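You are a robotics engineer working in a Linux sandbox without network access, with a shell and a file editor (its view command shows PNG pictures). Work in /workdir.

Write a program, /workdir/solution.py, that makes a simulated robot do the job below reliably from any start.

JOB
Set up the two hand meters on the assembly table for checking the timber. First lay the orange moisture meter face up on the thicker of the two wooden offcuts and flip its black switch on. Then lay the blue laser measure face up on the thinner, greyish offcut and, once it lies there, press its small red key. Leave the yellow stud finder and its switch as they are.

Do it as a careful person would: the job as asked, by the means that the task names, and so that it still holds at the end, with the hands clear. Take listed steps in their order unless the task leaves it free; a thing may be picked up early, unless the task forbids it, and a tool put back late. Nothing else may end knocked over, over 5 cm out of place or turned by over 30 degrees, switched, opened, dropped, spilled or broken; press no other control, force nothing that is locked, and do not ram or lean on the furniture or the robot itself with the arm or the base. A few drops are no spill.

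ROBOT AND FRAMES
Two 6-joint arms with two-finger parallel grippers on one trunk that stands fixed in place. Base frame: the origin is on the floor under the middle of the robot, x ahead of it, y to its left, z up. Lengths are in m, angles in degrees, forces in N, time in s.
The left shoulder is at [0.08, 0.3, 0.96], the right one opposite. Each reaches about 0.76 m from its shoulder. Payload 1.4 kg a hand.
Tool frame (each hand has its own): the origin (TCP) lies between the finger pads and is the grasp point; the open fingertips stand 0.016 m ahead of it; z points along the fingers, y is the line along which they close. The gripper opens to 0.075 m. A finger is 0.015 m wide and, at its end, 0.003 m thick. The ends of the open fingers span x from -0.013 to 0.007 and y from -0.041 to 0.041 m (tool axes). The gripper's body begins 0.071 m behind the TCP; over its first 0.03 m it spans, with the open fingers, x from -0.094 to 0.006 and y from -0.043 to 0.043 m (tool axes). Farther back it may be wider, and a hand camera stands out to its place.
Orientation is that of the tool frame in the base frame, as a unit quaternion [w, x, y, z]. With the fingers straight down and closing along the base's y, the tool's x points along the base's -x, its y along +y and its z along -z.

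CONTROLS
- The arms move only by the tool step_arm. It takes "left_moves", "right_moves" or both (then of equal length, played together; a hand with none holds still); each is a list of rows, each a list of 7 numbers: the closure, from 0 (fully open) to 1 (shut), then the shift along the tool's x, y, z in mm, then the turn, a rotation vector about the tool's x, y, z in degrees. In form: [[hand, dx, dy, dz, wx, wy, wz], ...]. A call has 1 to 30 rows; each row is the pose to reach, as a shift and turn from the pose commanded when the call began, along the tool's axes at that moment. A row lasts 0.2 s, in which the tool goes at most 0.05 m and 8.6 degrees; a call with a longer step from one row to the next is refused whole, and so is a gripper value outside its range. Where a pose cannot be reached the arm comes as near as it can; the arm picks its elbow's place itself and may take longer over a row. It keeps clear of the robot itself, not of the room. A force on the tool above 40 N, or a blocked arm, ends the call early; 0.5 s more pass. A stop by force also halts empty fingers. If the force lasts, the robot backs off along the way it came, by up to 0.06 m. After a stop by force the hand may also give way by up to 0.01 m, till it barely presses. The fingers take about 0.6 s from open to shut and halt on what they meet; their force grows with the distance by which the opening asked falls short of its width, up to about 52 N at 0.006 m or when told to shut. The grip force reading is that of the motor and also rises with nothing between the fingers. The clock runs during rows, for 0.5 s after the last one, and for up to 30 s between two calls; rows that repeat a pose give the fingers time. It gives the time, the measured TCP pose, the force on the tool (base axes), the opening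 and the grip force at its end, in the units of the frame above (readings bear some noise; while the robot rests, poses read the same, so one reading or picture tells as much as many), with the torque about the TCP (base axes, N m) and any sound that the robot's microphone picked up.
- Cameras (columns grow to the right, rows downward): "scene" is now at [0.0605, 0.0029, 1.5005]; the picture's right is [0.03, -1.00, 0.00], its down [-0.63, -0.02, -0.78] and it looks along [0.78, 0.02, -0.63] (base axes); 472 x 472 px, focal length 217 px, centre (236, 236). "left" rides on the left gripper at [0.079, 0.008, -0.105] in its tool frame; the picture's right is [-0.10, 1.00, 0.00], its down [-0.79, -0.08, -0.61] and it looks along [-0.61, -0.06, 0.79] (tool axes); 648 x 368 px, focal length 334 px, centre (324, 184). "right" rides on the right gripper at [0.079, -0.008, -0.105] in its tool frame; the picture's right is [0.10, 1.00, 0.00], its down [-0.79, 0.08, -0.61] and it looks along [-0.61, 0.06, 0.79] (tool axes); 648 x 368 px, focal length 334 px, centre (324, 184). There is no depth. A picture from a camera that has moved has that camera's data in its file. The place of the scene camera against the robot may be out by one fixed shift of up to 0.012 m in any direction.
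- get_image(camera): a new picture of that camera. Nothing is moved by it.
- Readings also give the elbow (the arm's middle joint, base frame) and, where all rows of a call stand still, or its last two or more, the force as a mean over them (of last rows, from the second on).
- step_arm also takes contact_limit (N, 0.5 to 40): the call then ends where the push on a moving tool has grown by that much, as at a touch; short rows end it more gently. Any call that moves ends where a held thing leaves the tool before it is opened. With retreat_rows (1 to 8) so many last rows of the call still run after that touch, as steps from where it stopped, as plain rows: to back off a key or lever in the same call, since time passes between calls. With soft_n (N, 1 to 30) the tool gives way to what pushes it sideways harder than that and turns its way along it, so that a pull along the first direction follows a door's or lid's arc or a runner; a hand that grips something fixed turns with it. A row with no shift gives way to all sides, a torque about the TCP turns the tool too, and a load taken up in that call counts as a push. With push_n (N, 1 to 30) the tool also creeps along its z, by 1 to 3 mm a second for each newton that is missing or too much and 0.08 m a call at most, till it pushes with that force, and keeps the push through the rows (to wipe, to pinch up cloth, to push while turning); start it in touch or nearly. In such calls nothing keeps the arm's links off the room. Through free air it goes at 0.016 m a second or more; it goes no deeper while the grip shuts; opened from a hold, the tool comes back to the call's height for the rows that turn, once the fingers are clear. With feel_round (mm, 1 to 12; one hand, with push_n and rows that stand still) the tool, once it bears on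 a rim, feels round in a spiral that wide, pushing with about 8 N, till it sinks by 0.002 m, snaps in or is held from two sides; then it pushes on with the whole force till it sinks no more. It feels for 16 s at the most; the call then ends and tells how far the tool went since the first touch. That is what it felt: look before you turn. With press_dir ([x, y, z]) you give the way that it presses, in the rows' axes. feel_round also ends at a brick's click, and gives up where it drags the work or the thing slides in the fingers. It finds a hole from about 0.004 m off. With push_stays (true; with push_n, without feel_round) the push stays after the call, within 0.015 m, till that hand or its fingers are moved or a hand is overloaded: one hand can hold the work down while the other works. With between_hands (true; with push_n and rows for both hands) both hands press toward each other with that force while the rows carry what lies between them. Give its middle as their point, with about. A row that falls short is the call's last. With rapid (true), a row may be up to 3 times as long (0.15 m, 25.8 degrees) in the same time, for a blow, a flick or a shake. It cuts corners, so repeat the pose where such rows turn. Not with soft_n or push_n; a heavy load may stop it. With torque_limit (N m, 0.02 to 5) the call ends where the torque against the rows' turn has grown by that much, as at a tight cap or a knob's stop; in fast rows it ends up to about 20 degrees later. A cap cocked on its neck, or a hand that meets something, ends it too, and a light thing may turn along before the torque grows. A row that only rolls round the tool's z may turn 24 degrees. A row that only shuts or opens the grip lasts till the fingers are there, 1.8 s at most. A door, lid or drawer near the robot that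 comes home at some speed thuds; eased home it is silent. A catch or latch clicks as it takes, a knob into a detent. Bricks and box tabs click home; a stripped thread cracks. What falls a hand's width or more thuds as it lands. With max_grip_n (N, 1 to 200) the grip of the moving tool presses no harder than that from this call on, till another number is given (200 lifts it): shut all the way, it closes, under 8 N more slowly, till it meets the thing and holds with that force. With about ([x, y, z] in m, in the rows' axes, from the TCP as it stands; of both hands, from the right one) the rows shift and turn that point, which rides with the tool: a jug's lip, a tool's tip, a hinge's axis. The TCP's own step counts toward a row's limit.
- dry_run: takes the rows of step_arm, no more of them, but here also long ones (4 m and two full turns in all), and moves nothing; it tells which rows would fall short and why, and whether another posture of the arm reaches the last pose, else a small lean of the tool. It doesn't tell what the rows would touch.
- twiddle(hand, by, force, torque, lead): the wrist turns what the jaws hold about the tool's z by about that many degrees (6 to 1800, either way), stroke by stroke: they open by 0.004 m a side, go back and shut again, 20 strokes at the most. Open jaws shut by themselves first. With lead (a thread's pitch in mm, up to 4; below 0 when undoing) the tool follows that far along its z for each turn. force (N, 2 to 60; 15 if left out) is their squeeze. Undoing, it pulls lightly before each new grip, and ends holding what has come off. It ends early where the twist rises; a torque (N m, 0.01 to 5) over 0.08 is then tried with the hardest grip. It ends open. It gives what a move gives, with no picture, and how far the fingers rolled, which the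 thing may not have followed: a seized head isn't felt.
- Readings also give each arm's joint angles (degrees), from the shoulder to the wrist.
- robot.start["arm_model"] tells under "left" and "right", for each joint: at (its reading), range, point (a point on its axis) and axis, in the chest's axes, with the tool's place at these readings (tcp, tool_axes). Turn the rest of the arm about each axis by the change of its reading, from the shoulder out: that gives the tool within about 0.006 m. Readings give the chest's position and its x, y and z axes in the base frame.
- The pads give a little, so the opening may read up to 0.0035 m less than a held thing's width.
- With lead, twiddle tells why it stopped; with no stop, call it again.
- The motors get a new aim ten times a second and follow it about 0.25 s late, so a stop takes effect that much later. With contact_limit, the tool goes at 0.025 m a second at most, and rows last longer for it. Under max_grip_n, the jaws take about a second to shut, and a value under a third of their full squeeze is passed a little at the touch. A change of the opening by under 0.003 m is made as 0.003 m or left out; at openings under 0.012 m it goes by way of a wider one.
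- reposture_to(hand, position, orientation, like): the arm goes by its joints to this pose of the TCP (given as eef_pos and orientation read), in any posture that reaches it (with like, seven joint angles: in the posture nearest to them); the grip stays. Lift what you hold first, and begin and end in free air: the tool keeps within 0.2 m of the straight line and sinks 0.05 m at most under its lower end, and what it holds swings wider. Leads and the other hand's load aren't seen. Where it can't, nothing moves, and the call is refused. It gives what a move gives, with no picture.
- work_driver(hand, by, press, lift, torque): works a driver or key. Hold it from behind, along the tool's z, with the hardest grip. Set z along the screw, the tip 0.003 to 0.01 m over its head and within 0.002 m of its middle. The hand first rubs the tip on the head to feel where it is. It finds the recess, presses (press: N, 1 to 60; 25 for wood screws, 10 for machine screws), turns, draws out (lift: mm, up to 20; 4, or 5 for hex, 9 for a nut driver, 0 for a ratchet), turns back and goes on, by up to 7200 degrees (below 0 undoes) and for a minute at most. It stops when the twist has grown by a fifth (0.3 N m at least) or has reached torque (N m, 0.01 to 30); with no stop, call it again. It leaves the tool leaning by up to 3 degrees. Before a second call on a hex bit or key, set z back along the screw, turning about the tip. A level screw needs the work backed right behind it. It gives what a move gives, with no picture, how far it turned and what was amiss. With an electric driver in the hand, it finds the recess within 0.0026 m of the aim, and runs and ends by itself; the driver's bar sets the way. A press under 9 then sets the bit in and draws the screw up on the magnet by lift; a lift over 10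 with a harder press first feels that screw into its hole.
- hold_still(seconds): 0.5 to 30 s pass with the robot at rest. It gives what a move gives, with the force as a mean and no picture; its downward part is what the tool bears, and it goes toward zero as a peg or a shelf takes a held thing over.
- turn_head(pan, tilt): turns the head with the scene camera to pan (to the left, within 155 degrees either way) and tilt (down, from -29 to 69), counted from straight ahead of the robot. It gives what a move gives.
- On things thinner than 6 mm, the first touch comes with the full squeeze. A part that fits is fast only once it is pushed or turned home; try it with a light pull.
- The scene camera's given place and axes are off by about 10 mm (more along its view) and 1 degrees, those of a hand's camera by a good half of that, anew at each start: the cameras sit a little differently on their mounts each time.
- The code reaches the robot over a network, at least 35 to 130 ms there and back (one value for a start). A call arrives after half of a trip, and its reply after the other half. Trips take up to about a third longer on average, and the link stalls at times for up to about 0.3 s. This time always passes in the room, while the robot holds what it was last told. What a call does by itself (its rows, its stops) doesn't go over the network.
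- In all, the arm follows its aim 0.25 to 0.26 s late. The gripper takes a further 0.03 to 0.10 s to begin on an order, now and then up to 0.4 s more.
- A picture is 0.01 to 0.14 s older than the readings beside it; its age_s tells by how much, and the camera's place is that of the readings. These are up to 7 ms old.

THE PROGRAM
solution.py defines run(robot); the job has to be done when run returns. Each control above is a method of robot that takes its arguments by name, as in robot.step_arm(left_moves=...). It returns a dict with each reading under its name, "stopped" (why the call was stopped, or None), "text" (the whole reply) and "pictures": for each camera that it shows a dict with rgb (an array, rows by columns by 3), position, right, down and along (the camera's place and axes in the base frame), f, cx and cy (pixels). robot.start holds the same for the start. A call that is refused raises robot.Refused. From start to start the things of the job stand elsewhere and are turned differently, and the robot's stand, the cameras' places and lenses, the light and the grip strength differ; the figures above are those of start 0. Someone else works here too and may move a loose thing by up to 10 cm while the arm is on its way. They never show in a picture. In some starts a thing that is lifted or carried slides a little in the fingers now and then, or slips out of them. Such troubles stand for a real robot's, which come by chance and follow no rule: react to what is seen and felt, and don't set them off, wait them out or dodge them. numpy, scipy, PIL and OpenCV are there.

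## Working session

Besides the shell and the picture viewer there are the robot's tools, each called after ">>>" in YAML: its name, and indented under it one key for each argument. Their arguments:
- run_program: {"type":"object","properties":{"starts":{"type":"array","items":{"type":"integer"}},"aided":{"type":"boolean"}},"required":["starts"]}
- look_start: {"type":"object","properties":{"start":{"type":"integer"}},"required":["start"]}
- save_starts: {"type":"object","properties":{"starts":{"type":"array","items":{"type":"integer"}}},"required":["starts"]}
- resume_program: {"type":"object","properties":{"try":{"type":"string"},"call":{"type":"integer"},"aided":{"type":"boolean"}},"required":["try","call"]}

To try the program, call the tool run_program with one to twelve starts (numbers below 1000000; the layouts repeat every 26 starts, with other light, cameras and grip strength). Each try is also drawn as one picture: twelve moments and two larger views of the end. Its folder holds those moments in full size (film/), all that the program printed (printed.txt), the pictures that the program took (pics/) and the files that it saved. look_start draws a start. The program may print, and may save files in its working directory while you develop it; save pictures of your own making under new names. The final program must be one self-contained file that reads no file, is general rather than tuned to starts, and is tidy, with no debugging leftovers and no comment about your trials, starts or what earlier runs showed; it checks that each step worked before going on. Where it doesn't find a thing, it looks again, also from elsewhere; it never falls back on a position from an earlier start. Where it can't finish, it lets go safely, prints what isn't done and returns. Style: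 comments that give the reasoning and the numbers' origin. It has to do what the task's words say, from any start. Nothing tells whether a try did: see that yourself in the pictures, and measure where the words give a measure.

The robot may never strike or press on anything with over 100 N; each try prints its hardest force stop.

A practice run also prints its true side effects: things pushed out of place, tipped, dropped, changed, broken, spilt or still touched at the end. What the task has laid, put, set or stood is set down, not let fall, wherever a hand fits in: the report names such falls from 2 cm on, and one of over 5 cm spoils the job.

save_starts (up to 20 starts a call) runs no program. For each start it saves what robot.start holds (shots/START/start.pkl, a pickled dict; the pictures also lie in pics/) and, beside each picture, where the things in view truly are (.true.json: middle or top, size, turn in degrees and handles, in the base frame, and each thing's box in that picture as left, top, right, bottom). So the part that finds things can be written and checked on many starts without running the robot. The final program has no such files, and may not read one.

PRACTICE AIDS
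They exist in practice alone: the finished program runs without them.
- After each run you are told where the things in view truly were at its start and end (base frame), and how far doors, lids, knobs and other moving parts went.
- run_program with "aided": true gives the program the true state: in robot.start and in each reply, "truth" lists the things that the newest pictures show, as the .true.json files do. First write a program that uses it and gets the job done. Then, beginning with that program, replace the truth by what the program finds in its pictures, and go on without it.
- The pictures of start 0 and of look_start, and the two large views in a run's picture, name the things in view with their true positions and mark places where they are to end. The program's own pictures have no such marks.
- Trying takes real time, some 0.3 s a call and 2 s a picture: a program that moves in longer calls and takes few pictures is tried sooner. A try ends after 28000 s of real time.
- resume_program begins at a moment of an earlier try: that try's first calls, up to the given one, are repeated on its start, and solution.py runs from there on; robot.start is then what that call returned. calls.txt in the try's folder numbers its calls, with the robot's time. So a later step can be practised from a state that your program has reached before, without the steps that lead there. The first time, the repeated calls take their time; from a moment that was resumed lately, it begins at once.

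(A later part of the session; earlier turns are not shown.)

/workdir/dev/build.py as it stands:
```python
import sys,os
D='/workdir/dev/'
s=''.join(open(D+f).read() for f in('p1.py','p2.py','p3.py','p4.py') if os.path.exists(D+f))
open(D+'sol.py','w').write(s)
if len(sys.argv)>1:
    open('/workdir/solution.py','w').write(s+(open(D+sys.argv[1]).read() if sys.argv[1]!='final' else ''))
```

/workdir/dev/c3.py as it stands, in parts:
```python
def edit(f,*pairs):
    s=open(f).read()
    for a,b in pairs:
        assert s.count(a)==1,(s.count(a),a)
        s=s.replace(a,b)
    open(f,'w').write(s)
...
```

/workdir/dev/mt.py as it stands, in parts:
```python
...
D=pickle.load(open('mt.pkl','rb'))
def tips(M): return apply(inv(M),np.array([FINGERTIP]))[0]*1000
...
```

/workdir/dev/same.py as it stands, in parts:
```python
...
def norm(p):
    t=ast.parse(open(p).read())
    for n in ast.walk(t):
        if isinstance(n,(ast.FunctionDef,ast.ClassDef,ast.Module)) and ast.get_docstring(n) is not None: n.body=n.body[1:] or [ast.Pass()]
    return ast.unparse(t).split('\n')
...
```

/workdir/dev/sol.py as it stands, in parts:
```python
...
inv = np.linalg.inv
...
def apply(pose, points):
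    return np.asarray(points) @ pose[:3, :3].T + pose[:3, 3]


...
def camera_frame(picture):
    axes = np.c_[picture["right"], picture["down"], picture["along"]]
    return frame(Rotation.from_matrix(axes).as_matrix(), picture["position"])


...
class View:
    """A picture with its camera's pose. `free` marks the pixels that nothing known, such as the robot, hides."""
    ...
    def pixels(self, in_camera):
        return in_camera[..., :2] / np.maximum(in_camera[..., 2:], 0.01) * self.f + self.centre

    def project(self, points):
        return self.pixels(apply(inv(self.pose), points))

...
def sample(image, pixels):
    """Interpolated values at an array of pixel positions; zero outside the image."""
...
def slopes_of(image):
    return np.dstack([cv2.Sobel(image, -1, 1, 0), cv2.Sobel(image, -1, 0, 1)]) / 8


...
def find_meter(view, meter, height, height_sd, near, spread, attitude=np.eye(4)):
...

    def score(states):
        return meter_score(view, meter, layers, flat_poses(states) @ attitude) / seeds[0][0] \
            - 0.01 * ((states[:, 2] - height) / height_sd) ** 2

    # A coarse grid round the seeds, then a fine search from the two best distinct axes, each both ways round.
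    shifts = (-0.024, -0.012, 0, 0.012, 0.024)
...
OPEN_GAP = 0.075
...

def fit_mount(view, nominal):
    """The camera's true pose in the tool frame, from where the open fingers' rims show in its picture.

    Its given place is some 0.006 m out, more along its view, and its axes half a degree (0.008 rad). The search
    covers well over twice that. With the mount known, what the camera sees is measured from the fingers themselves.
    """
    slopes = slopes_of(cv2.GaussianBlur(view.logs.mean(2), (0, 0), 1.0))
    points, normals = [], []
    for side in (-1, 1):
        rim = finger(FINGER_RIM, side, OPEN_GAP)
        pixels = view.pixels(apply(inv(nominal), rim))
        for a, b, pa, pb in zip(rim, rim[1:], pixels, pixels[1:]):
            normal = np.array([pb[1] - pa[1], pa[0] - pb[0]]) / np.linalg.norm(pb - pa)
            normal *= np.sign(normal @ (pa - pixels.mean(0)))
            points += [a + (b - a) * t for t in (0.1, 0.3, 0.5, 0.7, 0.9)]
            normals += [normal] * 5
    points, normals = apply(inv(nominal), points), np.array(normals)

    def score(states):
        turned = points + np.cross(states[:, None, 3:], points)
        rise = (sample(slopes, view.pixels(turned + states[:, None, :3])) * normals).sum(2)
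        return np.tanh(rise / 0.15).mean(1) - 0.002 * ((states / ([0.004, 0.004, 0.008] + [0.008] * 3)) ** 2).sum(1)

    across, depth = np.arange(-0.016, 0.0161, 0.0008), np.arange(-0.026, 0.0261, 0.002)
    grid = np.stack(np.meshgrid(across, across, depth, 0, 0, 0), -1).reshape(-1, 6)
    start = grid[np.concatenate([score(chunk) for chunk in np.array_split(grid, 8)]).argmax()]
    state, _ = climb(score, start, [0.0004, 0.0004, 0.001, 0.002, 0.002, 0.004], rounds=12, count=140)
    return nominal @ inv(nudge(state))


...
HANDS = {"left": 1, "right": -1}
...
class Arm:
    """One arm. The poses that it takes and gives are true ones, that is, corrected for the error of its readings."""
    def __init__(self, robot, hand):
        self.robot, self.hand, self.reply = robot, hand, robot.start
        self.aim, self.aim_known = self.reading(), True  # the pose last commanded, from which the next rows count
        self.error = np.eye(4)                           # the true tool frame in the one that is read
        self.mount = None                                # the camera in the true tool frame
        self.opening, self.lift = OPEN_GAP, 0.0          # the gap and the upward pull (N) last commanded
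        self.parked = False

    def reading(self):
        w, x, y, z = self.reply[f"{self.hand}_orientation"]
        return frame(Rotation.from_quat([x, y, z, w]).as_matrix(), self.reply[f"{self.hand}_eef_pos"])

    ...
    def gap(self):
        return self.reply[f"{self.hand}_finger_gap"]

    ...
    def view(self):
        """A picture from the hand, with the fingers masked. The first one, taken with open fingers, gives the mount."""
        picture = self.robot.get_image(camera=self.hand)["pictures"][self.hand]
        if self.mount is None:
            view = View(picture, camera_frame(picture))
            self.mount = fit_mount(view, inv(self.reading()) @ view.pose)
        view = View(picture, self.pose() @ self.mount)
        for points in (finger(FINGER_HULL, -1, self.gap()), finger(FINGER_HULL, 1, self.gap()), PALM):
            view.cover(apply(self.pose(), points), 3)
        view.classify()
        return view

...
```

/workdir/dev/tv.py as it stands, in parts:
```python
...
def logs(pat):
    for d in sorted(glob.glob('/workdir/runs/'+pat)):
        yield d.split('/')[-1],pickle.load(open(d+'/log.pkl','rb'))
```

```bash
cd /workdir/dev && cat > /tmp/e.py <<'E'
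import sys; sys.path.insert(0,'/workdir/dev')
from c3 import edit
edit('p1.py',
('''def fit_mount(view, nominal):
    """The camera's true pose in the tool frame, from where the open fingers' rims show in its picture.

    Its given place is some 0.006 m out, more along its view, and its axes half a degree (0.008 rad). The search
    covers well over twice that. With the mount known, what the camera sees is measured from the fingers themselves.
    """
    slopes = slopes_of(cv2.GaussianBlur(view.logs.mean(2), (0, 0), 1.0))
    points, normals = [], []
''','''def fit_mount(pictures, nominal):
    """The camera's true pose in the tool frame, from where the open fingers' rims show in its pictures.

    Its given place is some 0.006 m out, more along its view, and its axes half a degree (0.008 rad). The search
    covers well over twice that. With the mount known, what the camera sees is measured from the fingers themselves.
    """
    # The fingers stand still from picture to picture, so their edges add up while those behind them wash out.
    # Above a slope of 0.1 a pixel, well over the grain, an edge counts by its direction only.
    edges = 0.0
    for picture in pictures:
        view = View(picture, nominal)
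        slopes = slopes_of(cv2.GaussianBlur(view.logs.mean(2), (0, 0), 1.0))
        edges = edges + slopes / np.sqrt(0.1 ** 2 + (slopes ** 2).sum(2, keepdims=True)) / len(pictures)
    points, normals = [], []
'''),
('''        pixels = view.pixels(apply(inv(nominal), rim))
''','''        pixels = view.project(rim)
'''),
('''    def score(states):
        turned = points + np.cross(states[:, None, 3:], points)
        rise = (sample(slopes, view.pixels(turned + states[:, None, :3])) * normals).sum(2)
        return np.tanh(rise / 0.15).mean(1) - 0.002 * ((states / ([0.004, 0.004, 0.008] + [0.008] * 3)) ** 2).sum(1)
''','''    def score(states):  # the worse finger weighs more, or a wrong depth could win by fitting just one of them well
        turned = points + np.cross(states[:, None, 3:], points)
        rise = (sample(edges, view.pixels(turned + states[:, None, :3])) * normals).sum(2)
        fingers = rise.reshape(len(states), 2, -1).mean(2)
        return (fingers.mean(1) + fingers.min(1)) / 2 \\
            - 0.002 * ((states / ([0.004, 0.004, 0.008] + [0.008] * 3)) ** 2).sum(1)
'''))
edit('p4.py',
('''        self.mount = None                                # the camera in the true tool frame
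''','''        self.open_pictures = [robot.start["pictures"][hand]]  # those that show the fingers wide open
        self.given_mount = inv(self.reading()) @ camera_frame(self.open_pictures[0])
        self.mount = self.given_mount                    # the camera in the true tool frame
'''),
('''        """A picture from the hand, with the fingers masked. The first one, taken with open fingers, gives the mount."""
        picture = self.robot.get_image(camera=self.hand)["pictures"][self.hand]
        if self.mount is None:
            view = View(picture, camera_frame(picture))
            self.mount = fit_mount(view, inv(self.reading()) @ view.pose)
''','''        """A picture from the hand, with the fingers masked. Each one taken with open fingers improves the mount."""
        picture = self.robot.get_image(camera=self.hand)["pictures"][self.hand]
        if self.gap() > OPEN_GAP - 0.001:
            self.open_pictures.append(picture)
            self.mount = fit_mount(self.open_pictures, self.given_mount)
'''))
edit('p4.py',
('''        self.aim, self.aim_known = self.reading(), True  # the pose last commanded, from which the next rows count
        self.error = np.eye(4)                           # the true tool frame in the one that is read
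        self.open_pictures = [robot.start["pictures"][hand]]  # those that show the fingers wide open
        self.given_mount = inv(self.reading()) @ camera_frame(self.open_pictures[0])
        self.mount = self.given_mount                    # the camera in the true tool frame
        self.opening, self.lift = OPEN_GAP, 0.0          # the gap and the upward pull (N) last commanded
        self.parked = False
''','''        self.aim, self.aim_known = self.reading(), True  # the pose last commanded, from which the next rows count
        self.error = np.eye(4)                           # the true tool frame in the one that is read
        self.opening, self.lift = OPEN_GAP, 0.0          # the gap and the upward pull (N) last commanded
        self.parked = False
        # The camera's pose in the tool frame, as given and as measured in the pictures of the wide open fingers.
        self.open_pictures = [robot.start["pictures"][hand]]
        self.given_mount = self.mount = inv(self.reading()) @ camera_frame(self.open_pictures[0])
'''))
E
python3 /tmp/e.py && python3 build.py && cat > t59.py <<'E'
from mt import *
cv2.setNumThreads(1)
def one(k):
    e=D[k];N=e['nominal'];P=e['pics']
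    return np.array([tips(sol.fit_mount(P[:n],N))-tips(N) for n in (2,3,len(P))])
if __name__=='__main__':
    from multiprocessing import Pool
    t=time.time();R=np.array(Pool(2).map(one,range(len(D))));print(time.time()-t)
    R2=pickle.load(open('mt2.pkl','rb'));ref=np.array([r['all'][:3] for r in R2])
    d=np.linalg.norm(R-ref[:,None],axis=2);print(np.percentile(d,[50,80,95,100],axis=0).T)
    R1=pickle.load(open('mt1.pkl','rb'));print('bias vs old',np.mean(ref-[np.median(r,0) for r in R1],0))
E
python3 t59.py; python3 - <<'E'
import pickle,glob,numpy as np,sys
sys.path.insert(0,'/workdir/dev')
from sol import *
out=[]
for f in sorted(glob.glob('/workdir/shots/*/start.pkl'))[:40]:
    s=pickle.load(open(f,'rb'))
    class R: start=s
    out.append([np.r_[Arm(R,h).given_mount[:3,3]*1000,s[h+'_finger_gap']*1000] for h in HANDS])
out=np.array(out);print(out.mean(0),out.std(0),out.min(0),out.max(0))
E
```

```text
111.03944802284241
[[0.518 0.779 1.183 2.345]
 [0.374 0.606 0.901 1.404]
 [0.024 0.073 0.122 0.393]]
bias vs old [ 0.002 -0.009  0.079]
[[  79.21638021    7.76931008 -105.15222981   74.9825    ]
 [  79.11327836   -7.78989632 -104.44034194   74.9825    ]] [[0.33822509 0.31525091 0.15154119 0.05425634]
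 [0.32402889 0.292305   0.14659557 0.05425634]] [[  78.42744607    7.13763668 -105.43673998   74.9       ]
 [  78.50840871   -8.33674471 -104.78660048   74.9       ]] [[  79.72869458    8.50389564 -104.84199729   75.1       ]
 [  79.71486625   -7.23561459 -104.2113591    75.1       ]]
```

```bash
cd /workdir/dev && mkdir -p old/v10 && cp p[1-4].py old/v10/ && python3 build.py dbg.py && python3 -m py_compile /workdir/solution.py
```

```text
(no output)
```

>>> run_program:
  starts: [244,251,252,253,254,255,256,257]

```text
start 244: the program ran to its end; ended at 185 s after 102 calls; force stops 0; side effects: none; picture: runs/031_start244/film.png
truly, at the start (base frame, m): moisture meter middle [0.617, 0.05, 0.914], turned -90.0 degrees; stud offcut middle [0.617, -0.05, 0.919], turned -177.0 degrees; laser measure middle [0.614, 0.147, 0.914], turned -120.0 degrees; floor plank offcut middle [0.654, 0.31, 0.91], turned -4.0 degrees; stud finder middle [0.757, 0.129, 0.915], turned -21.0 degrees; smoke detector middle [0.66, -0.23, 0.918], turned -90.0 degrees; smoke detector battery cover middle [0.684, -0.23, 0.939], turned to -0.0 degrees (shut 0.0, open 110.0); batteries drawer middle [0.704, -0.15, 0.7], slid to 0.0 (shut 0.0, open 0.34); dust cloth middle [0.674, 0.599, 0.902], its own corners [[0.544, 0.716, 0.901], [0.555, 0.477, 0.902], [0.797, 0.487, 0.901], [0.785, 0.722, 0.901]], 100% lying open; dry cell middle [0.639, 0.028, 0.681], turned -90.0 degrees; work gloves middle [0.773, -0.551, 0.913], turned -2.0 degrees
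truly, at the end (base frame, m): moisture meter middle [0.608, -0.059, 0.952], turned -97.0 degrees; stud offcut middle [0.617, -0.05, 0.919], turned -177.0 degrees; moisture meter switch middle [0.586, -0.056, 0.977], turned to 50.0 degrees (shut 0.0, open 50.0); laser measure middle [0.654, 0.311, 0.934], turned -92.0 degrees; floor plank offcut middle [0.654, 0.31, 0.91], turned -4.0 degrees; laser measure m button middle [0.642, 0.311, 0.952], slid to -0.0 (shut 0.0, open 0.004); stud finder middle [0.757, 0.129, 0.915], turned -21.0 degrees; nine volt battery middle [0.621, -0.431, 0.908], turned -70.0 degrees
truly, parts that move: smoke detector battery cover turns from 0 (shut) to 110 (open) degrees: -0 at the start, -0 to -0 on the way, -0 at the end; batteries drawer slides from 0 (shut) to 340 (open) mm: 0 at the start, 0 to 0 on the way, 0 at the end; moisture meter switch turns from 0 (shut) to 50 (open) degrees: -0 at the start, -0 to 50 on the way, 50 at the end; laser measure m button slides from 0 (shut) to 4 (open) mm: -0 at the start, -0 to 4 on the way, -0 at the end; stud finder switch turns from 0 (shut) to 50 (open) degrees: -0 at the start, -0 to -0 on the way, -0 at the end; smoke detector test button slides from 0 (shut) to 4 (open) mm: -0 at the start, -0 to -0 on the way, -0 at the end; bulb test board switch turns from 0 (shut) to 50 (open) degrees: -0 at the start, -0 to -0 on the way, -0 at the end; tag printer print button slides from 0 (shut) to 4 (open) mm: -0 at the start, -0 to -0 on the way, -0 at the end

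start 251: the program ran to its end; ended at 163 s after 85 calls; force stops 0; side effects: none; picture: runs/031_start251/film.png
truly, at the start (base frame, m): moisture meter middle [0.491, 0.026, 0.914], turned 0.0 degrees; stud offcut middle [0.569, -0.126, 0.919], turned 177.0 degrees; moisture meter switch middle [0.491, -0.006, 0.939], turned to -0.0 degrees (shut 0.0, open 50.0); laser measure middle [0.509, 0.139, 0.914], turned -82.0 degrees; floor plank offcut middle [0.569, 0.28, 0.91], turned -150.0 degrees; laser measure m button middle [0.497, 0.137, 0.932], slid to -0.0 (shut 0.0, open 0.004); stud finder middle [0.652, 0.044, 0.915], turned 31.0 degrees; smoke detector test button middle [0.578, -0.269, 0.94], slid to -0.0 (shut 0.0, open 0.004); smoke detector middle [0.61, -0.269, 0.918], turned -90.0 degrees; smoke detector battery cover middle [0.634, -0.269, 0.939], turned to -0.0 degrees (shut 0.0, open 110.0); dry cell middle [0.557, -0.216, 0.681], turned -89.0 degrees; dry cell middle [0.558, -0.143, 0.681], turned -87.0 degrees; batteries drawer middle [0.654, -0.25, 0.7], slid to 0.0 (shut 0.0, open 0.34); dry cell middle [0.558, -0.073, 0.681], turned -86.0 degrees; dust cloth middle [0.624, 0.499, 0.902], its own corners [[0.494, 0.616, 0.901], [0.505, 0.377, 0.902], [0.747, 0.387, 0.901], [0.735, 0.622, 0.901]], 100% lying open; stud finder switch middle [0.655, 0.04, 0.941], turned to -0.0 degrees (shut 0.0, open 50.0)
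truly, at the end (base frame, m): moisture meter middle [0.585, -0.127, 0.952], turned -90.0 degrees; stud offcut middle [0.569, -0.126, 0.919], turned 177.0 degrees; moisture meter switch middle [0.563, -0.127, 0.977], turned to 50.0 degrees (shut 0.0, open 50.0); laser measure middle [0.565, 0.277, 0.934], turned -60.0 degrees; floor plank offcut middle [0.569, 0.28, 0.91], turned -150.0 degrees; laser measure m button middle [0.554, 0.271, 0.952], slid to -0.0 (shut 0.0, open 0.004); stud finder middle [0.652, 0.044, 0.915], turned 31.0 degrees; nine volt battery middle [0.571, -0.531, 0.908], turned -70.0 degrees; smoke detector test button middle [0.578, -0.269, 0.94], slid to -0.0 (shut 0.0, open 0.004); dust cloth middle [0.624, 0.499, 0.902], its own corners [[0.494, 0.616, 0.901], [0.505, 0.377, 0.902], [0.747, 0.387, 0.901], [0.735, 0.622, 0.901]], 100% lying open; smoke detector middle [0.61, -0.269, 0.918], turned -90.0 degrees; smoke detector battery cover middle [0.634, -0.269, 0.939], turned to -0.0 degrees (shut 0.0, open 110.0)
truly, parts that move: moisture meter switch turns from 0 (shut) to 50 (open) degrees: -0 at the start, -0 to 50 on the way, 50 at the end; laser measure m button slides from 0 (shut) to 4 (open) mm: -0 at the start, -0 to 4 on the way, -0 at the end; smoke detector test button slides from 0 (shut) to 4 (open) mm: -0 at the start, -0 to -0 on the way, -0 at the end; smoke detector battery cover turns from 0 (shut) to 110 (open) degrees: -0 at the start, -0 to -0 on the way, -0 at the end; batteries drawer slides from 0 (shut) to 340 (open) mm: 0 at the start, 0 to 0 on the way, 0 at the end; stud finder switch turns from 0 (shut) to 50 (open) degrees: -0 at the start, -0 to -0 on the way, -0 at the end; bulb test board switch turns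 from 0 (shut) to 50 (open) degrees: -0 at the start, -0 to -0 on the way, -0 at the end; tag printer print button slides from 0 (shut) to 4 (open) mm: -0 at the start, -0 to -0 on the way, -0 at the end

start 252: the program ran to its end; ended at 192 s after 102 calls; force stops 0; side effects: none; picture: runs/031_start252/film.png
truly, at the start (base frame, m): moisture meter middle [0.527, 0.078, 0.914], turned 93.0 degrees; stud offcut middle [0.58, -0.043, 0.919], turned 0.0 degrees; moisture meter switch middle [0.559, 0.079, 0.939], turned to -0.0 degrees (shut 0.0, open 50.0); laser measure middle [0.545, 0.184, 0.914], turned -120.0 degrees; floor plank offcut middle [0.54, 0.335, 0.91], turned 164.0 degrees; stud finder middle [0.725, 0.203, 0.915], turned -11.0 degrees; smoke detector test button middle [0.578, -0.193, 0.94], slid to -0.0 (shut 0.0, open 0.004); smoke detector middle [0.61, -0.193, 0.918], turned -90.0 degrees; nine volt battery middle [0.571, -0.481, 0.908], turned -70.0 degrees; smoke detector battery cover middle [0.634, -0.193, 0.939], turned to -0.0 degrees (shut 0.0, open 110.0); dry cell middle [0.557, -0.166, 0.681], turned -89.0 degrees; batteries drawer middle [0.654, -0.2, 0.7], slid to 0.0 (shut 0.0, open 0.34); dry cell middle [0.558, -0.093, 0.681], turned -87.0 degrees; dry cell middle [0.558, -0.023, 0.681], turned -86.0 degrees; dust cloth middle [0.624, 0.549, 0.902], its own corners [[0.494, 0.666, 0.901], [0.505, 0.427, 0.902], [0.747, 0.437, 0.901], [0.735, 0.672, 0.901]], 100% lying open
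truly, at the end (base frame, m): moisture meter middle [0.556, -0.04, 0.952], turned 102.0 degrees; stud offcut middle [0.58, -0.043, 0.919], turned 0.0 degrees; laser measure middle [0.538, 0.337, 0.934], turned -109.0 degrees; floor plank offcut middle [0.54, 0.335, 0.91], turned 164.0 degrees; laser measure m button middle [0.527, 0.341, 0.952], slid to -0.0 (shut 0.0, open 0.004); stud finder middle [0.725, 0.203, 0.915], turned -11.0 degrees; nine volt battery middle [0.571, -0.481, 0.908], turned -70.0 degrees; dust cloth middle [0.624, 0.549, 0.902], its own corners [[0.494, 0.666, 0.901], [0.505, 0.427, 0.902], [0.747, 0.437, 0.901], [0.735, 0.672, 0.901]], 100% lying open
truly, parts that move: moisture meter switch turns from 0 (shut) to 50 (open) degrees: -0 at the start, -0 to 50 on the way, 50 at the end; smoke detector test button slides from 0 (shut) to 4 (open) mm: -0 at the start, -0 to -0 on the way, -0 at the end; smoke detector battery cover turns from 0 (shut) to 110 (open) degrees: -0 at the start, -0 to -0 on the way, -0 at the end; batteries drawer slides from 0 (shut) to 340 (open) mm: 0 at the start, 0 to 0 on the way, 0 at the end; laser measure m button slides from 0 (shut) to 4 (open) mm: -0 at the start, -0 to 4 on the way, -0 at the end; stud finder switch turns from 0 (shut) to 50 (open) degrees: -0 at the start, -0 to -0 on the way, -0 at the end; bulb test board switch turns from 0 (shut) to 50 (open) degrees: -0 at the start, -0 to -0 on the way, -0 at the end; tag printer cover turns from 0 (shut) to 90 (open) degrees: -0 at the start, -0 to -0 on the way, -0 at the end

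start 253: the program ran to its end; ended at 174 s after 91 calls; force stops 0; side effects: none; picture: runs/031_start253/film.png
truly, at the start (base frame, m): moisture meter middle [0.567, 0.047, 0.914], turned -90.0 degrees; stud offcut middle [0.584, -0.055, 0.919], turned -4.0 degrees; laser measure middle [0.525, 0.144, 0.914], turned 122.0 degrees; floor plank offcut middle [0.639, 0.288, 0.91], turned -4.0 degrees; stud finder middle [0.793, 0.183, 0.915], turned 88.0 degrees; smoke detector test button middle [0.578, -0.233, 0.94], slid to -0.0 (shut 0.0, open 0.004); smoke detector middle [0.61, -0.233, 0.918], turned -90.0 degrees; smoke detector battery cover middle [0.634, -0.233, 0.939], turned to -0.0 degrees (shut 0.0, open 110.0); dry cell middle [0.557, -0.216, 0.681], turned -89.0 degrees; nine volt battery middle [0.571, -0.531, 0.908], turned -70.0 degrees; dry cell middle [0.558, -0.143, 0.681], turned -87.0 degrees; dust cloth middle [0.624, 0.499, 0.902], its own corners [[0.494, 0.616, 0.901], [0.505, 0.377, 0.902], [0.747, 0.387, 0.901], [0.735, 0.622, 0.901]], 100% lying open; batteries drawer middle [0.654, -0.25, 0.7], slid to 0.0 (shut 0.0, open 0.34); dry cell middle [0.558, -0.073, 0.681], turned -86.0 degrees; magnetic catch middle [0.572, 0.644, 0.68], turned -96.0 degrees
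truly, at the end (base frame, m): moisture meter middle [0.582, -0.055, 0.952], turned -97.0 degrees; stud offcut middle [0.584, -0.055, 0.919], turned -4.0 degrees; laser measure middle [0.634, 0.289, 0.934], turned 88.0 degrees; floor plank offcut middle [0.639, 0.288, 0.91], turned -4.0 degrees; laser measure m button middle [0.646, 0.289, 0.952], slid to -0.0 (shut 0.0, open 0.004); stud finder middle [0.793, 0.183, 0.915], turned 88.0 degrees; nine volt battery middle [0.571, -0.531, 0.908], turned -70.0 degrees; dust cloth middle [0.624, 0.499, 0.902], its own corners [[0.494, 0.616, 0.901], [0.505, 0.377, 0.902], [0.747, 0.387, 0.901], [0.735, 0.622, 0.901]], 100% lying open; smoke detector middle [0.61, -0.233, 0.918], turned -90.0 degrees
truly, parts that move: smoke detector test button slides from 0 (shut) to 4 (open) mm: -0 at the start, -0 to -0 on the way, -0 at the end; smoke detector battery cover turns from 0 (shut) to 110 (open) degrees: -0 at the start, -0 to -0 on the way, -0 at the end; batteries drawer slides from 0 (shut) to 340 (open) mm: 0 at the start, 0 to 0 on the way, 0 at the end; moisture meter switch turns from 0 (shut) to 50 (open) degrees: -0 at the start, -0 to 50 on the way, 49.5 at the end; laser measure m button slides from 0 (shut) to 4 (open) mm: -0 at the start, -0 to 4 on the way, -0 at the end; stud finder switch turns from 0 (shut) to 50 (open) degrees: -0 at the start, -0 to -0 on the way, -0 at the end; bulb test board switch turns from 0 (shut) to 50 (open) degrees: -0 at the start, -0 to -0 on the way, -0 at the end; tag printer print button slides from 0 (shut) to 4 (open) mm: -0 at the start, -0 to -0 on the way, -0 at the end

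start 254: the program ran to its end; ended at 237 s after 127 calls; force stops 0; side effects: none; picture: runs/031_start254/film.png
truly, at the start (base frame, m): moisture meter middle [0.554, 0.077, 0.914], turned 69.0 degrees; stud offcut middle [0.621, -0.067, 0.919], turned 16.0 degrees; laser measure middle [0.513, 0.213, 0.914], turned 96.0 degrees; floor plank offcut middle [0.591, 0.343, 0.91], turned 5.0 degrees; stud finder middle [0.704, 0.143, 0.915], turned 157.0 degrees; smoke detector middle [0.61, -0.238, 0.918], turned -90.0 degrees; smoke detector battery cover middle [0.634, -0.238, 0.939], turned to -0.0 degrees (shut 0.0, open 110.0); dry cell middle [0.557, -0.116, 0.681], turned -89.0 degrees; batteries drawer middle [0.654, -0.15, 0.7], slid to 0.0 (shut 0.0, open 0.34); dry cell middle [0.558, -0.043, 0.681], turned -87.0 degrees; dust cloth middle [0.624, 0.599, 0.902], its own corners [[0.494, 0.716, 0.901], [0.505, 0.477, 0.902], [0.747, 0.487, 0.901], [0.735, 0.722, 0.901]], 100% lying open; dry cell middle [0.558, 0.027, 0.681], turned -86.0 degrees; work gloves middle [0.723, -0.551, 0.913], turned -2.0 degrees
truly, at the end (base frame, m): moisture meter middle [0.601, -0.081, 0.952], turned 109.0 degrees; stud offcut middle [0.621, -0.067, 0.919], turned 16.0 degrees; laser measure middle [0.595, 0.345, 0.934], turned 94.0 degrees; floor plank offcut middle [0.591, 0.343, 0.91], turned 5.0 degrees; laser measure m button middle [0.607, 0.346, 0.952], slid to -0.0 (shut 0.0, open 0.004); stud finder middle [0.704, 0.143, 0.915], turned 157.0 degrees; nine volt battery middle [0.571, -0.431, 0.908], turned -70.0 degrees; dust cloth middle [0.624, 0.599, 0.902], its own corners [[0.494, 0.716, 0.901], [0.505, 0.477, 0.902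], [0.747, 0.487, 0.901], [0.735, 0.722, 0.901]], 100% lying open; smoke detector middle [0.61, -0.238, 0.918], turned -90.0 degrees
truly, parts that move: smoke detector battery cover turns from 0 (shut) to 110 (open) degrees: -0 at the start, -0 to -0 on the way, -0 at the end; batteries drawer slides from 0 (shut) to 340 (open) mm: 0 at the start, 0 to 0 on the way, 0 at the end; moisture meter switch turns from 0 (shut) to 50 (open) degrees: -0 at the start, -0 to 50 on the way, 50 at the end; stud finder switch turns from 0 (shut) to 50 (open) degrees: -0 at the start, -0 to -0 on the way, -0 at the end; bulb test board switch turns from 0 (shut) to 50 (open) degrees: -0 at the start, -0 to -0 on the way, -0 at the end; smoke detector test button slides from 0 (shut) to 4 (open) mm: -0 at the start, -0 to -0 on the way, -0 at the end; laser measure m button slides from 0 (shut) to 4 (open) mm: -0 at the start, -0 to 4 on the way, -0 at the end; tag printer print button slides from 0 (shut) to 4 (open) mm: -0 at the start, -0 to -0 on the way, -0 at the end

start 255: the program ran to its end; ended at 255 s after 124 calls; force stops 0; side effects: none; picture: runs/031_start255/film.png
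truly, at the start (base frame, m): moisture meter middle [0.528, -0.035, 0.914], turned -138.0 degrees; stud offcut middle [0.547, -0.189, 0.919], turned 179.0 degrees; laser measure middle [0.52, 0.09, 0.914], turned 110.0 degrees; floor plank offcut middle [0.646, 0.221, 0.91], turned -180.0 degrees; stud finder middle [0.692, 0.051, 0.915], turned -29.0 degrees; smoke detector middle [0.61, -0.328, 0.918], turned -90.0 degrees; smoke detector battery cover middle [0.634, -0.328, 0.939], turned to -0.0 degrees (shut 0.0, open 110.0); wire nut middle [0.536, -0.337, 0.687], turned -73.0 degrees; wire nut middle [0.537, -0.375, 0.687], turned -104.0 degrees; dry cell middle [0.557, -0.216, 0.681], turned -89.0 degrees; nine volt battery middle [0.571, -0.531, 0.908], turned -70.0 degrees; dust cloth middle [0.624, 0.499, 0.902], its own corners [[0.494, 0.616, 0.901], [0.505, 0.377, 0.902], [0.747, 0.387, 0.901], [0.735, 0.622, 0.901]], 100% lying open; dry cell middle [0.558, -0.143, 0.681], turned -87.0 degrees; batteries drawer middle [0.654, -0.25, 0.7], slid to 0.0 (shut 0.0, open 0.34); dry cell middle [0.558, -0.073, 0.681], turned -86.0 degrees; magnetic catch middle [0.572, 0.644, 0.68], turned -96.0 degrees
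truly, at the end (base frame, m): moisture meter middle [0.558, -0.186, 0.952], turned -90.0 degrees; stud offcut middle [0.547, -0.189, 0.919], turned 179.0 degrees; moisture meter switch middle [0.536, -0.186, 0.977], turned to 50.0 degrees (shut 0.0, open 50.0); laser measure middle [0.634, 0.221, 0.934], turned 94.0 degrees; floor plank offcut middle [0.646, 0.221, 0.91], turned -180.0 degrees; laser measure m button middle [0.646, 0.222, 0.952], slid to -0.0 (shut 0.0, open 0.004); stud finder middle [0.692, 0.051, 0.915], turned -29.0 degrees; nine volt battery middle [0.571, -0.531, 0.908], turned -70.0 degrees; dust cloth middle [0.624, 0.499, 0.902], its own corners [[0.494, 0.616, 0.901], [0.505, 0.377, 0.902], [0.747, 0.387, 0.901], [0.735, 0.622, 0.901]], 100% lying open; smoke detector middle [0.61, -0.328, 0.918], turned -90.0 degrees; smoke detector battery cover middle [0.634, -0.328, 0.939], turned to -0.0 degrees (shut 0.0, open 110.0)
truly, parts that move: smoke detector battery cover turns from 0 (shut) to 110 (open) degrees: -0 at the start, -0 to -0 on the way, -0 at the end; batteries drawer slides from 0 (shut) to 340 (open) mm: 0 at the start, 0 to 0 on the way, 0 at the end; moisture meter switch turns from 0 (shut) to 50 (open) degrees: -0 at the start, -0 to 50 on the way, 50 at the end; laser measure m button slides from 0 (shut) to 4 (open) mm: -0 at the start, -0 to 4 on the way, -0 at the end; bulb test board switch turns from 0 (shut) to 50 (open) degrees: -0 at the start, -0 to -0 on the way, -0 at the end; smoke detector test button slides from 0 (shut) to 4 (open) mm: -0 at the start, -0 to -0 on the way, -0 at the end; stud finder switch turns from 0 (shut) to 50 (open) degrees: -0 at the start, -0 to -0 on the way, -0 at the end;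 tag printer cover turns from 0 (shut) to 90 (open) degrees: -0 at the start, -0 to -0 on the way, -0 at the end
Setback: stopped in row 5 (left hand): the held thing left the tool; the commanded pose is now the measured one.
Setback: the moisture meter has been moved.

start 256: the program ran to its end; ended at 202 s after 105 calls; force stops 0; side effects: none; picture: runs/031_start256/film.png
truly, at the start (base frame, m): moisture meter middle [0.594, 0.028, 0.914], turned -55.0 degrees; stud offcut middle [0.58, -0.101, 0.919], turned 0.0 degrees; laser measure middle [0.507, 0.132, 0.914], turned -80.0 degrees; floor plank offcut middle [0.691, 0.293, 0.91], turned -143.0 degrees; stud finder middle [0.729, 0.063, 0.915], turned -179.0 degrees; smoke detector middle [0.61, -0.251, 0.918], turned -90.0 degrees; wire nut middle [0.536, -0.287, 0.687], turned -73.0 degrees; wire nut middle [0.537, -0.325, 0.687], turned -104.0 degrees; smoke detector battery cover middle [0.634, -0.251, 0.939], turned to -0.0 degrees (shut 0.0, open 110.0); wire nut middle [0.534, -0.251, 0.687], turned -81.0 degrees; wire nut middle [0.534, -0.219, 0.687], turned -90.0 degrees; dry cell middle [0.557, -0.166, 0.681], turned -89.0 degrees; batteries drawer middle [0.654, -0.2, 0.7], slid to 0.0 (shut 0.0, open 0.34); dry cell middle [0.558, -0.093, 0.681], turned -87.0 degrees; dust cloth middle [0.624, 0.549, 0.902], its own corners [[0.494, 0.666, 0.901], [0.505, 0.427, 0.902], [0.747, 0.437, 0.901], [0.735, 0.672, 0.901]], 100% lying open; dry cell middle [0.558, -0.023, 0.681], turned -86.0 degrees
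truly, at the end (base frame, m): moisture meter middle [0.619, -0.108, 0.952], turned -88.0 degrees; stud offcut middle [0.58, -0.101, 0.919], turned 0.0 degrees; laser measure middle [0.683, 0.286, 0.934], turned -62.0 degrees; floor plank offcut middle [0.691, 0.293, 0.91], turned -143.0 degrees; laser measure m button middle [0.672, 0.28, 0.952], slid to -0.0 (shut 0.0, open 0.004); stud finder middle [0.729, 0.063, 0.915], turned -179.0 degrees; nine volt battery middle [0.571, -0.481, 0.908], turned -70.0 degrees; dust cloth middle [0.624, 0.549, 0.902], its own corners [[0.494, 0.666, 0.901], [0.505, 0.427, 0.902], [0.747, 0.437, 0.901], [0.735, 0.672, 0.901]], 100% lying open; smoke detector middle [0.61, -0.251, 0.918], turned -90.0 degrees; smoke detector battery cover middle [0.634, -0.251, 0.939], turned to -0.0 degrees (shut 0.0, open 110.0)
truly, parts that move: smoke detector battery cover turns from 0 (shut) to 110 (open) degrees: -0 at the start, -0 to -0 on the way, -0 at the end; batteries drawer slides from 0 (shut) to 340 (open) mm: 0 at the start, 0 to 0 on the way, 0 at the end; moisture meter switch turns from 0 (shut) to 50 (open) degrees: -0 at the start, -0 to 49.1 on the way, 48.6 at the end; laser measure m button slides from 0 (shut) to 4 (open) mm: -0 at the start, -0 to 4 on the way, -0 at the end; stud finder switch turns from 0 (shut) to 50 (open) degrees: -0 at the start, -0 to -0 on the way, -0 at the end; bulb test board switch turns from 0 (shut) to 50 (open) degrees: -0 at the start, -0 to -0 on the way, -0 at the end; smoke detector test button slides from 0 (shut) to 4 (open) mm: -0 at the start, -0 to -0 on the way, -0 at the end; tag printer print button slides from 0 (shut) to 4 (open) mm: -0 at the start, -0 to -0 on the way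, -0 at the end
Setback: the moisture meter has been moved.

start 257: the program ran to its end; ended at 199 s after 102 calls; force stops 0; side effects: none; picture: runs/031_start257/film.png
truly, at the start (base frame, m): moisture meter middle [0.57, 0.024, 0.914], turned -135.0 degrees; stud offcut middle [0.531, -0.109, 0.919], turned 177.0 degrees; laser measure middle [0.578, 0.172, 0.914], turned -64.0 degrees; floor plank offcut middle [0.585, 0.313, 0.91], turned -170.0 degrees; stud finder middle [0.702, -0.036, 0.915], turned 171.0 degrees; smoke detector test button middle [0.578, -0.262, 0.94], slid to -0.0 (shut 0.0, open 0.004); smoke detector middle [0.61, -0.262, 0.918], turned -90.0 degrees; smoke detector battery cover middle [0.634, -0.262, 0.939], turned to -0.0 degrees (shut 0.0, open 110.0); dry cell middle [0.557, -0.216, 0.681], turned -89.0 degrees; dust cloth middle [0.624, 0.499, 0.902], its own corners [[0.494, 0.616, 0.901], [0.505, 0.377, 0.902], [0.747, 0.387, 0.901], [0.735, 0.622, 0.901]], 100% lying open; dry cell middle [0.558, -0.143, 0.681], turned -87.0 degrees; batteries drawer middle [0.654, -0.25, 0.7], slid to 0.0 (shut 0.0, open 0.34); dry cell middle [0.558, -0.073, 0.681], turned -86.0 degrees; magnetic catch middle [0.572, 0.644, 0.68], turned -96.0 degrees
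truly, at the end (base frame, m): moisture meter middle [0.521, -0.104, 0.952], turned -101.0 degrees; stud offcut middle [0.531, -0.109, 0.919], turned 178.0 degrees; moisture meter switch middle [0.5, -0.1, 0.977], turned to 50.0 degrees (shut 0.0, open 50.0); laser measure middle [0.581, 0.313, 0.934], turned -79.0 degrees; floor plank offcut middle [0.585, 0.313, 0.91], turned -170.0 degrees; laser measure m button middle [0.569, 0.311, 0.952], slid to -0.0 (shut 0.0, open 0.004); stud finder middle [0.702, -0.036, 0.915], turned 171.0 degrees; nine volt battery middle [0.571, -0.531, 0.908], turned -70.0 degrees; dust cloth middle [0.624, 0.499, 0.902], its own corners [[0.494, 0.616, 0.901], [0.505, 0.377, 0.902], [0.747, 0.387, 0.901], [0.735, 0.622, 0.901]], 100% lying open; smoke detector test button middle [0.578, -0.262, 0.94], slid to -0.0 (shut 0.0, open 0.004); smoke detector middle [0.61, -0.262, 0.918], turned -90.0 degrees
truly, parts that move: smoke detector test button slides from 0 (shut) to 4 (open) mm: -0 at the start, -0 to -0 on the way, -0 at the end; smoke detector battery cover turns from 0 (shut) to 110 (open) degrees: -0 at the start, -0 to -0 on the way, -0 at the end; batteries drawer slides from 0 (shut) to 340 (open) mm: 0 at the start, 0 to 0 on the way, 0 at the end; moisture meter switch turns from 0 (shut) to 50 (open) degrees: -0 at the start, -0 to 50 on the way, 50 at the end; laser measure m button slides from 0 (shut) to 4 (open) mm: -0 at the start, -0 to 4 on the way, -0 at the end; stud finder switch turns from 0 (shut) to 50 (open) degrees: -0 at the start, -0 to -0 on the way, -0 at the end; bulb test board switch turns from 0 (shut) to 50 (open) degrees: -0 at the start, -0 to -0 on the way, -0 at the end; tag printer cover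 turns from 0 (shut) to 90 (open) degrees: -0 at the start, -0 to -0 on the way, -0 at the end
Setback: stopped in row 6 (left hand): the held thing left the tool; the commanded pose is now the measured one.
```

```bash
cd /workdir && cat dev/lg.sh; for d in runs/031_*; do echo "== $d"; grep -E "SETBACK|>>|!!|DIGITS|LEVER|END|CHECK" $d/log.txt | cut -c1-150 | tr '\n' '|' | sed 's/  */ /g' | cut -c1-1100; echo; done
```

```text
for d in "$@"; do echo "== $d"; grep -E "CHECK|LEVER|DIGITS|SETBACK|!!|END|lay_aside$|touch_down<f" $d/log.txt | cut -c1-130 | sed "s/  */ /g;s/touch_down<f n4 lift -1.2 miss/td/;s/ D 0.*//;s/ None.*//;s/(0\..*//" | tr "\n" ";"; echo; done
== runs/031_start244
 >> pick| CHECK #17 q 0.73 [ 0.4 -7.2] (0.611 -0.058 0.900 y3 up 0) | >> touch_down| LEVER -25.0 None None| >> work_lever| LEVER 25.0 None None| >> pick| CHECK #72 q 0.78 [-0. -0.] (0.652 0.311 0.900 y-3 up 0) | >> touch_down| >> press_key| !! 94 None ['heard: click']|END cpu 46|

== runs/031_start251
 >> pick| CHECK #15 q 0.77 [0.1 1.2] (0.576 -0.130 0.900 y177 up 0) | >> touch_down| LEVER -25.0 None None| >> work_lever| LEVER 24.0 None None| >> pick| CHECK #59 q 0.71 [-2.4 4.2] (0.567 0.275 0.900 y30 up 0) | >> touch_down| >> press_key| !! 77 None ['heard: click']|END cpu 40|

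== runs/031_start252
 >> pick| CHECK #15 q 0.45 [ 0. -6.] (0.576 -0.037 0.900 y0 up 0) | >> touch_down| >> touch_down| >> touch_down| LEVER -23.0 None None| >> work_lever| LEVER 25.0 None None| >> pick| CHECK #76 q 0.79 [0.6 2.3] (0.535 0.335 0.900 y165 up 0) | >> touch_down| >> press_key| !! 94 None ['heard: click']|END cpu 42|

== runs/031_start253
 >> pick| CHECK #17 q 0.74 [0.3 3.6] (0.573 -0.058 0.900 y175 up 0) | >> touch_down| LEVER -25.0 None None| >> work_lever| LEVER 25.0 None None| >> pick| CHECK #65 q 0.64 [ -0.6 -13.2] (0.659 0.298 0.900 y177 up 0) | >> touch_down| >> press_key| !! 83 None ['heard: click']|END cpu 38|

== runs/031_start254
 >> pick| >> touch_down| >> pick| CHECK #35 q 0.44 [-2.5 8. ] (0.634 -0.071 0.900 y17 up 0) | >> touch_down| >> touch_down| >> touch_down| LEVER -24.0 None None| >> work_lever| LEVER 25.0 None None| >> pick| CHECK #101 q 0.76 [ 0.9 -9.6] (0.595 0.351 0.900 y6 up 0) | >> touch_down| >> press_key| !! 119 None ['heard: click']|END cpu 56|

== runs/031_start255
 >> pick| !! 13 stopped in row 5 (left hand): the held thing left the tool; the commanded pose is now the measured one []|SETBACK #13 stopped in row 5 (left hand): the held thing left the tool; the commanded pose is now the measured one | >> pick|SETBACK #23 the moisture meter has been moved | >> pick| >> touch_down| >> pick| CHECK #56 q 0.71 [ 0. -3.6] (0.548 -0.186 0.900 y1 up 0) | >> touch_down| LEVER -25.0 None None| >> work_lever| LEVER 24.0 None None| >> pick| CHECK #98 q 0.71 [ 0.1 -2.4] (0.647 0.224 0.900 y3 up 0) | >> touch_down| >> press_key| !! 116 None ['heard: click']|END cpu 62|

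== runs/031_start256
 >> pick| CHECK #17 q 0.54 [0. 2.4] (0.575 -0.098 0.900 y-0 up 0) | >> touch_down| >> touch_down| >> touch_down| LEVER -25.0 None None| >> work_lever|SETBACK #40 the moisture meter has been moved | LEVER -25.0 None None| >> work_lever| LEVER 25.0 None None| >> pick| CHECK #79 q 0.77 [-1.4 1.9] (0.695 0.294 0.900 y37 up 0) | >> touch_down| >> press_key| !! 97 None ['heard: click']|END cpu 52|

== runs/031_start257
 >> pick| !! 13 stopped in row 6 (left hand): the held thing left the tool; the commanded pose is now the measured one []|SETBACK #13 stopped in row 6 (left hand): the held thing left the tool; the commanded pose is now the measured one | >> pick| CHECK #28 q 0.54 [-0.2 -9.6] (0.534 -0.107 0.900 y179 up 0) | >> touch_down| >> touch_down| LEVER -25.0 None None| >> work_lever| LEVER 24.0 None None| >> pick| CHECK #76 q 0.74 [-2. 10.6] (0.581 0.301 0.900 y11 up 0) | >> touch_down| >> press_key| !! 94 None ['heard: click']|END cpu 47|
```

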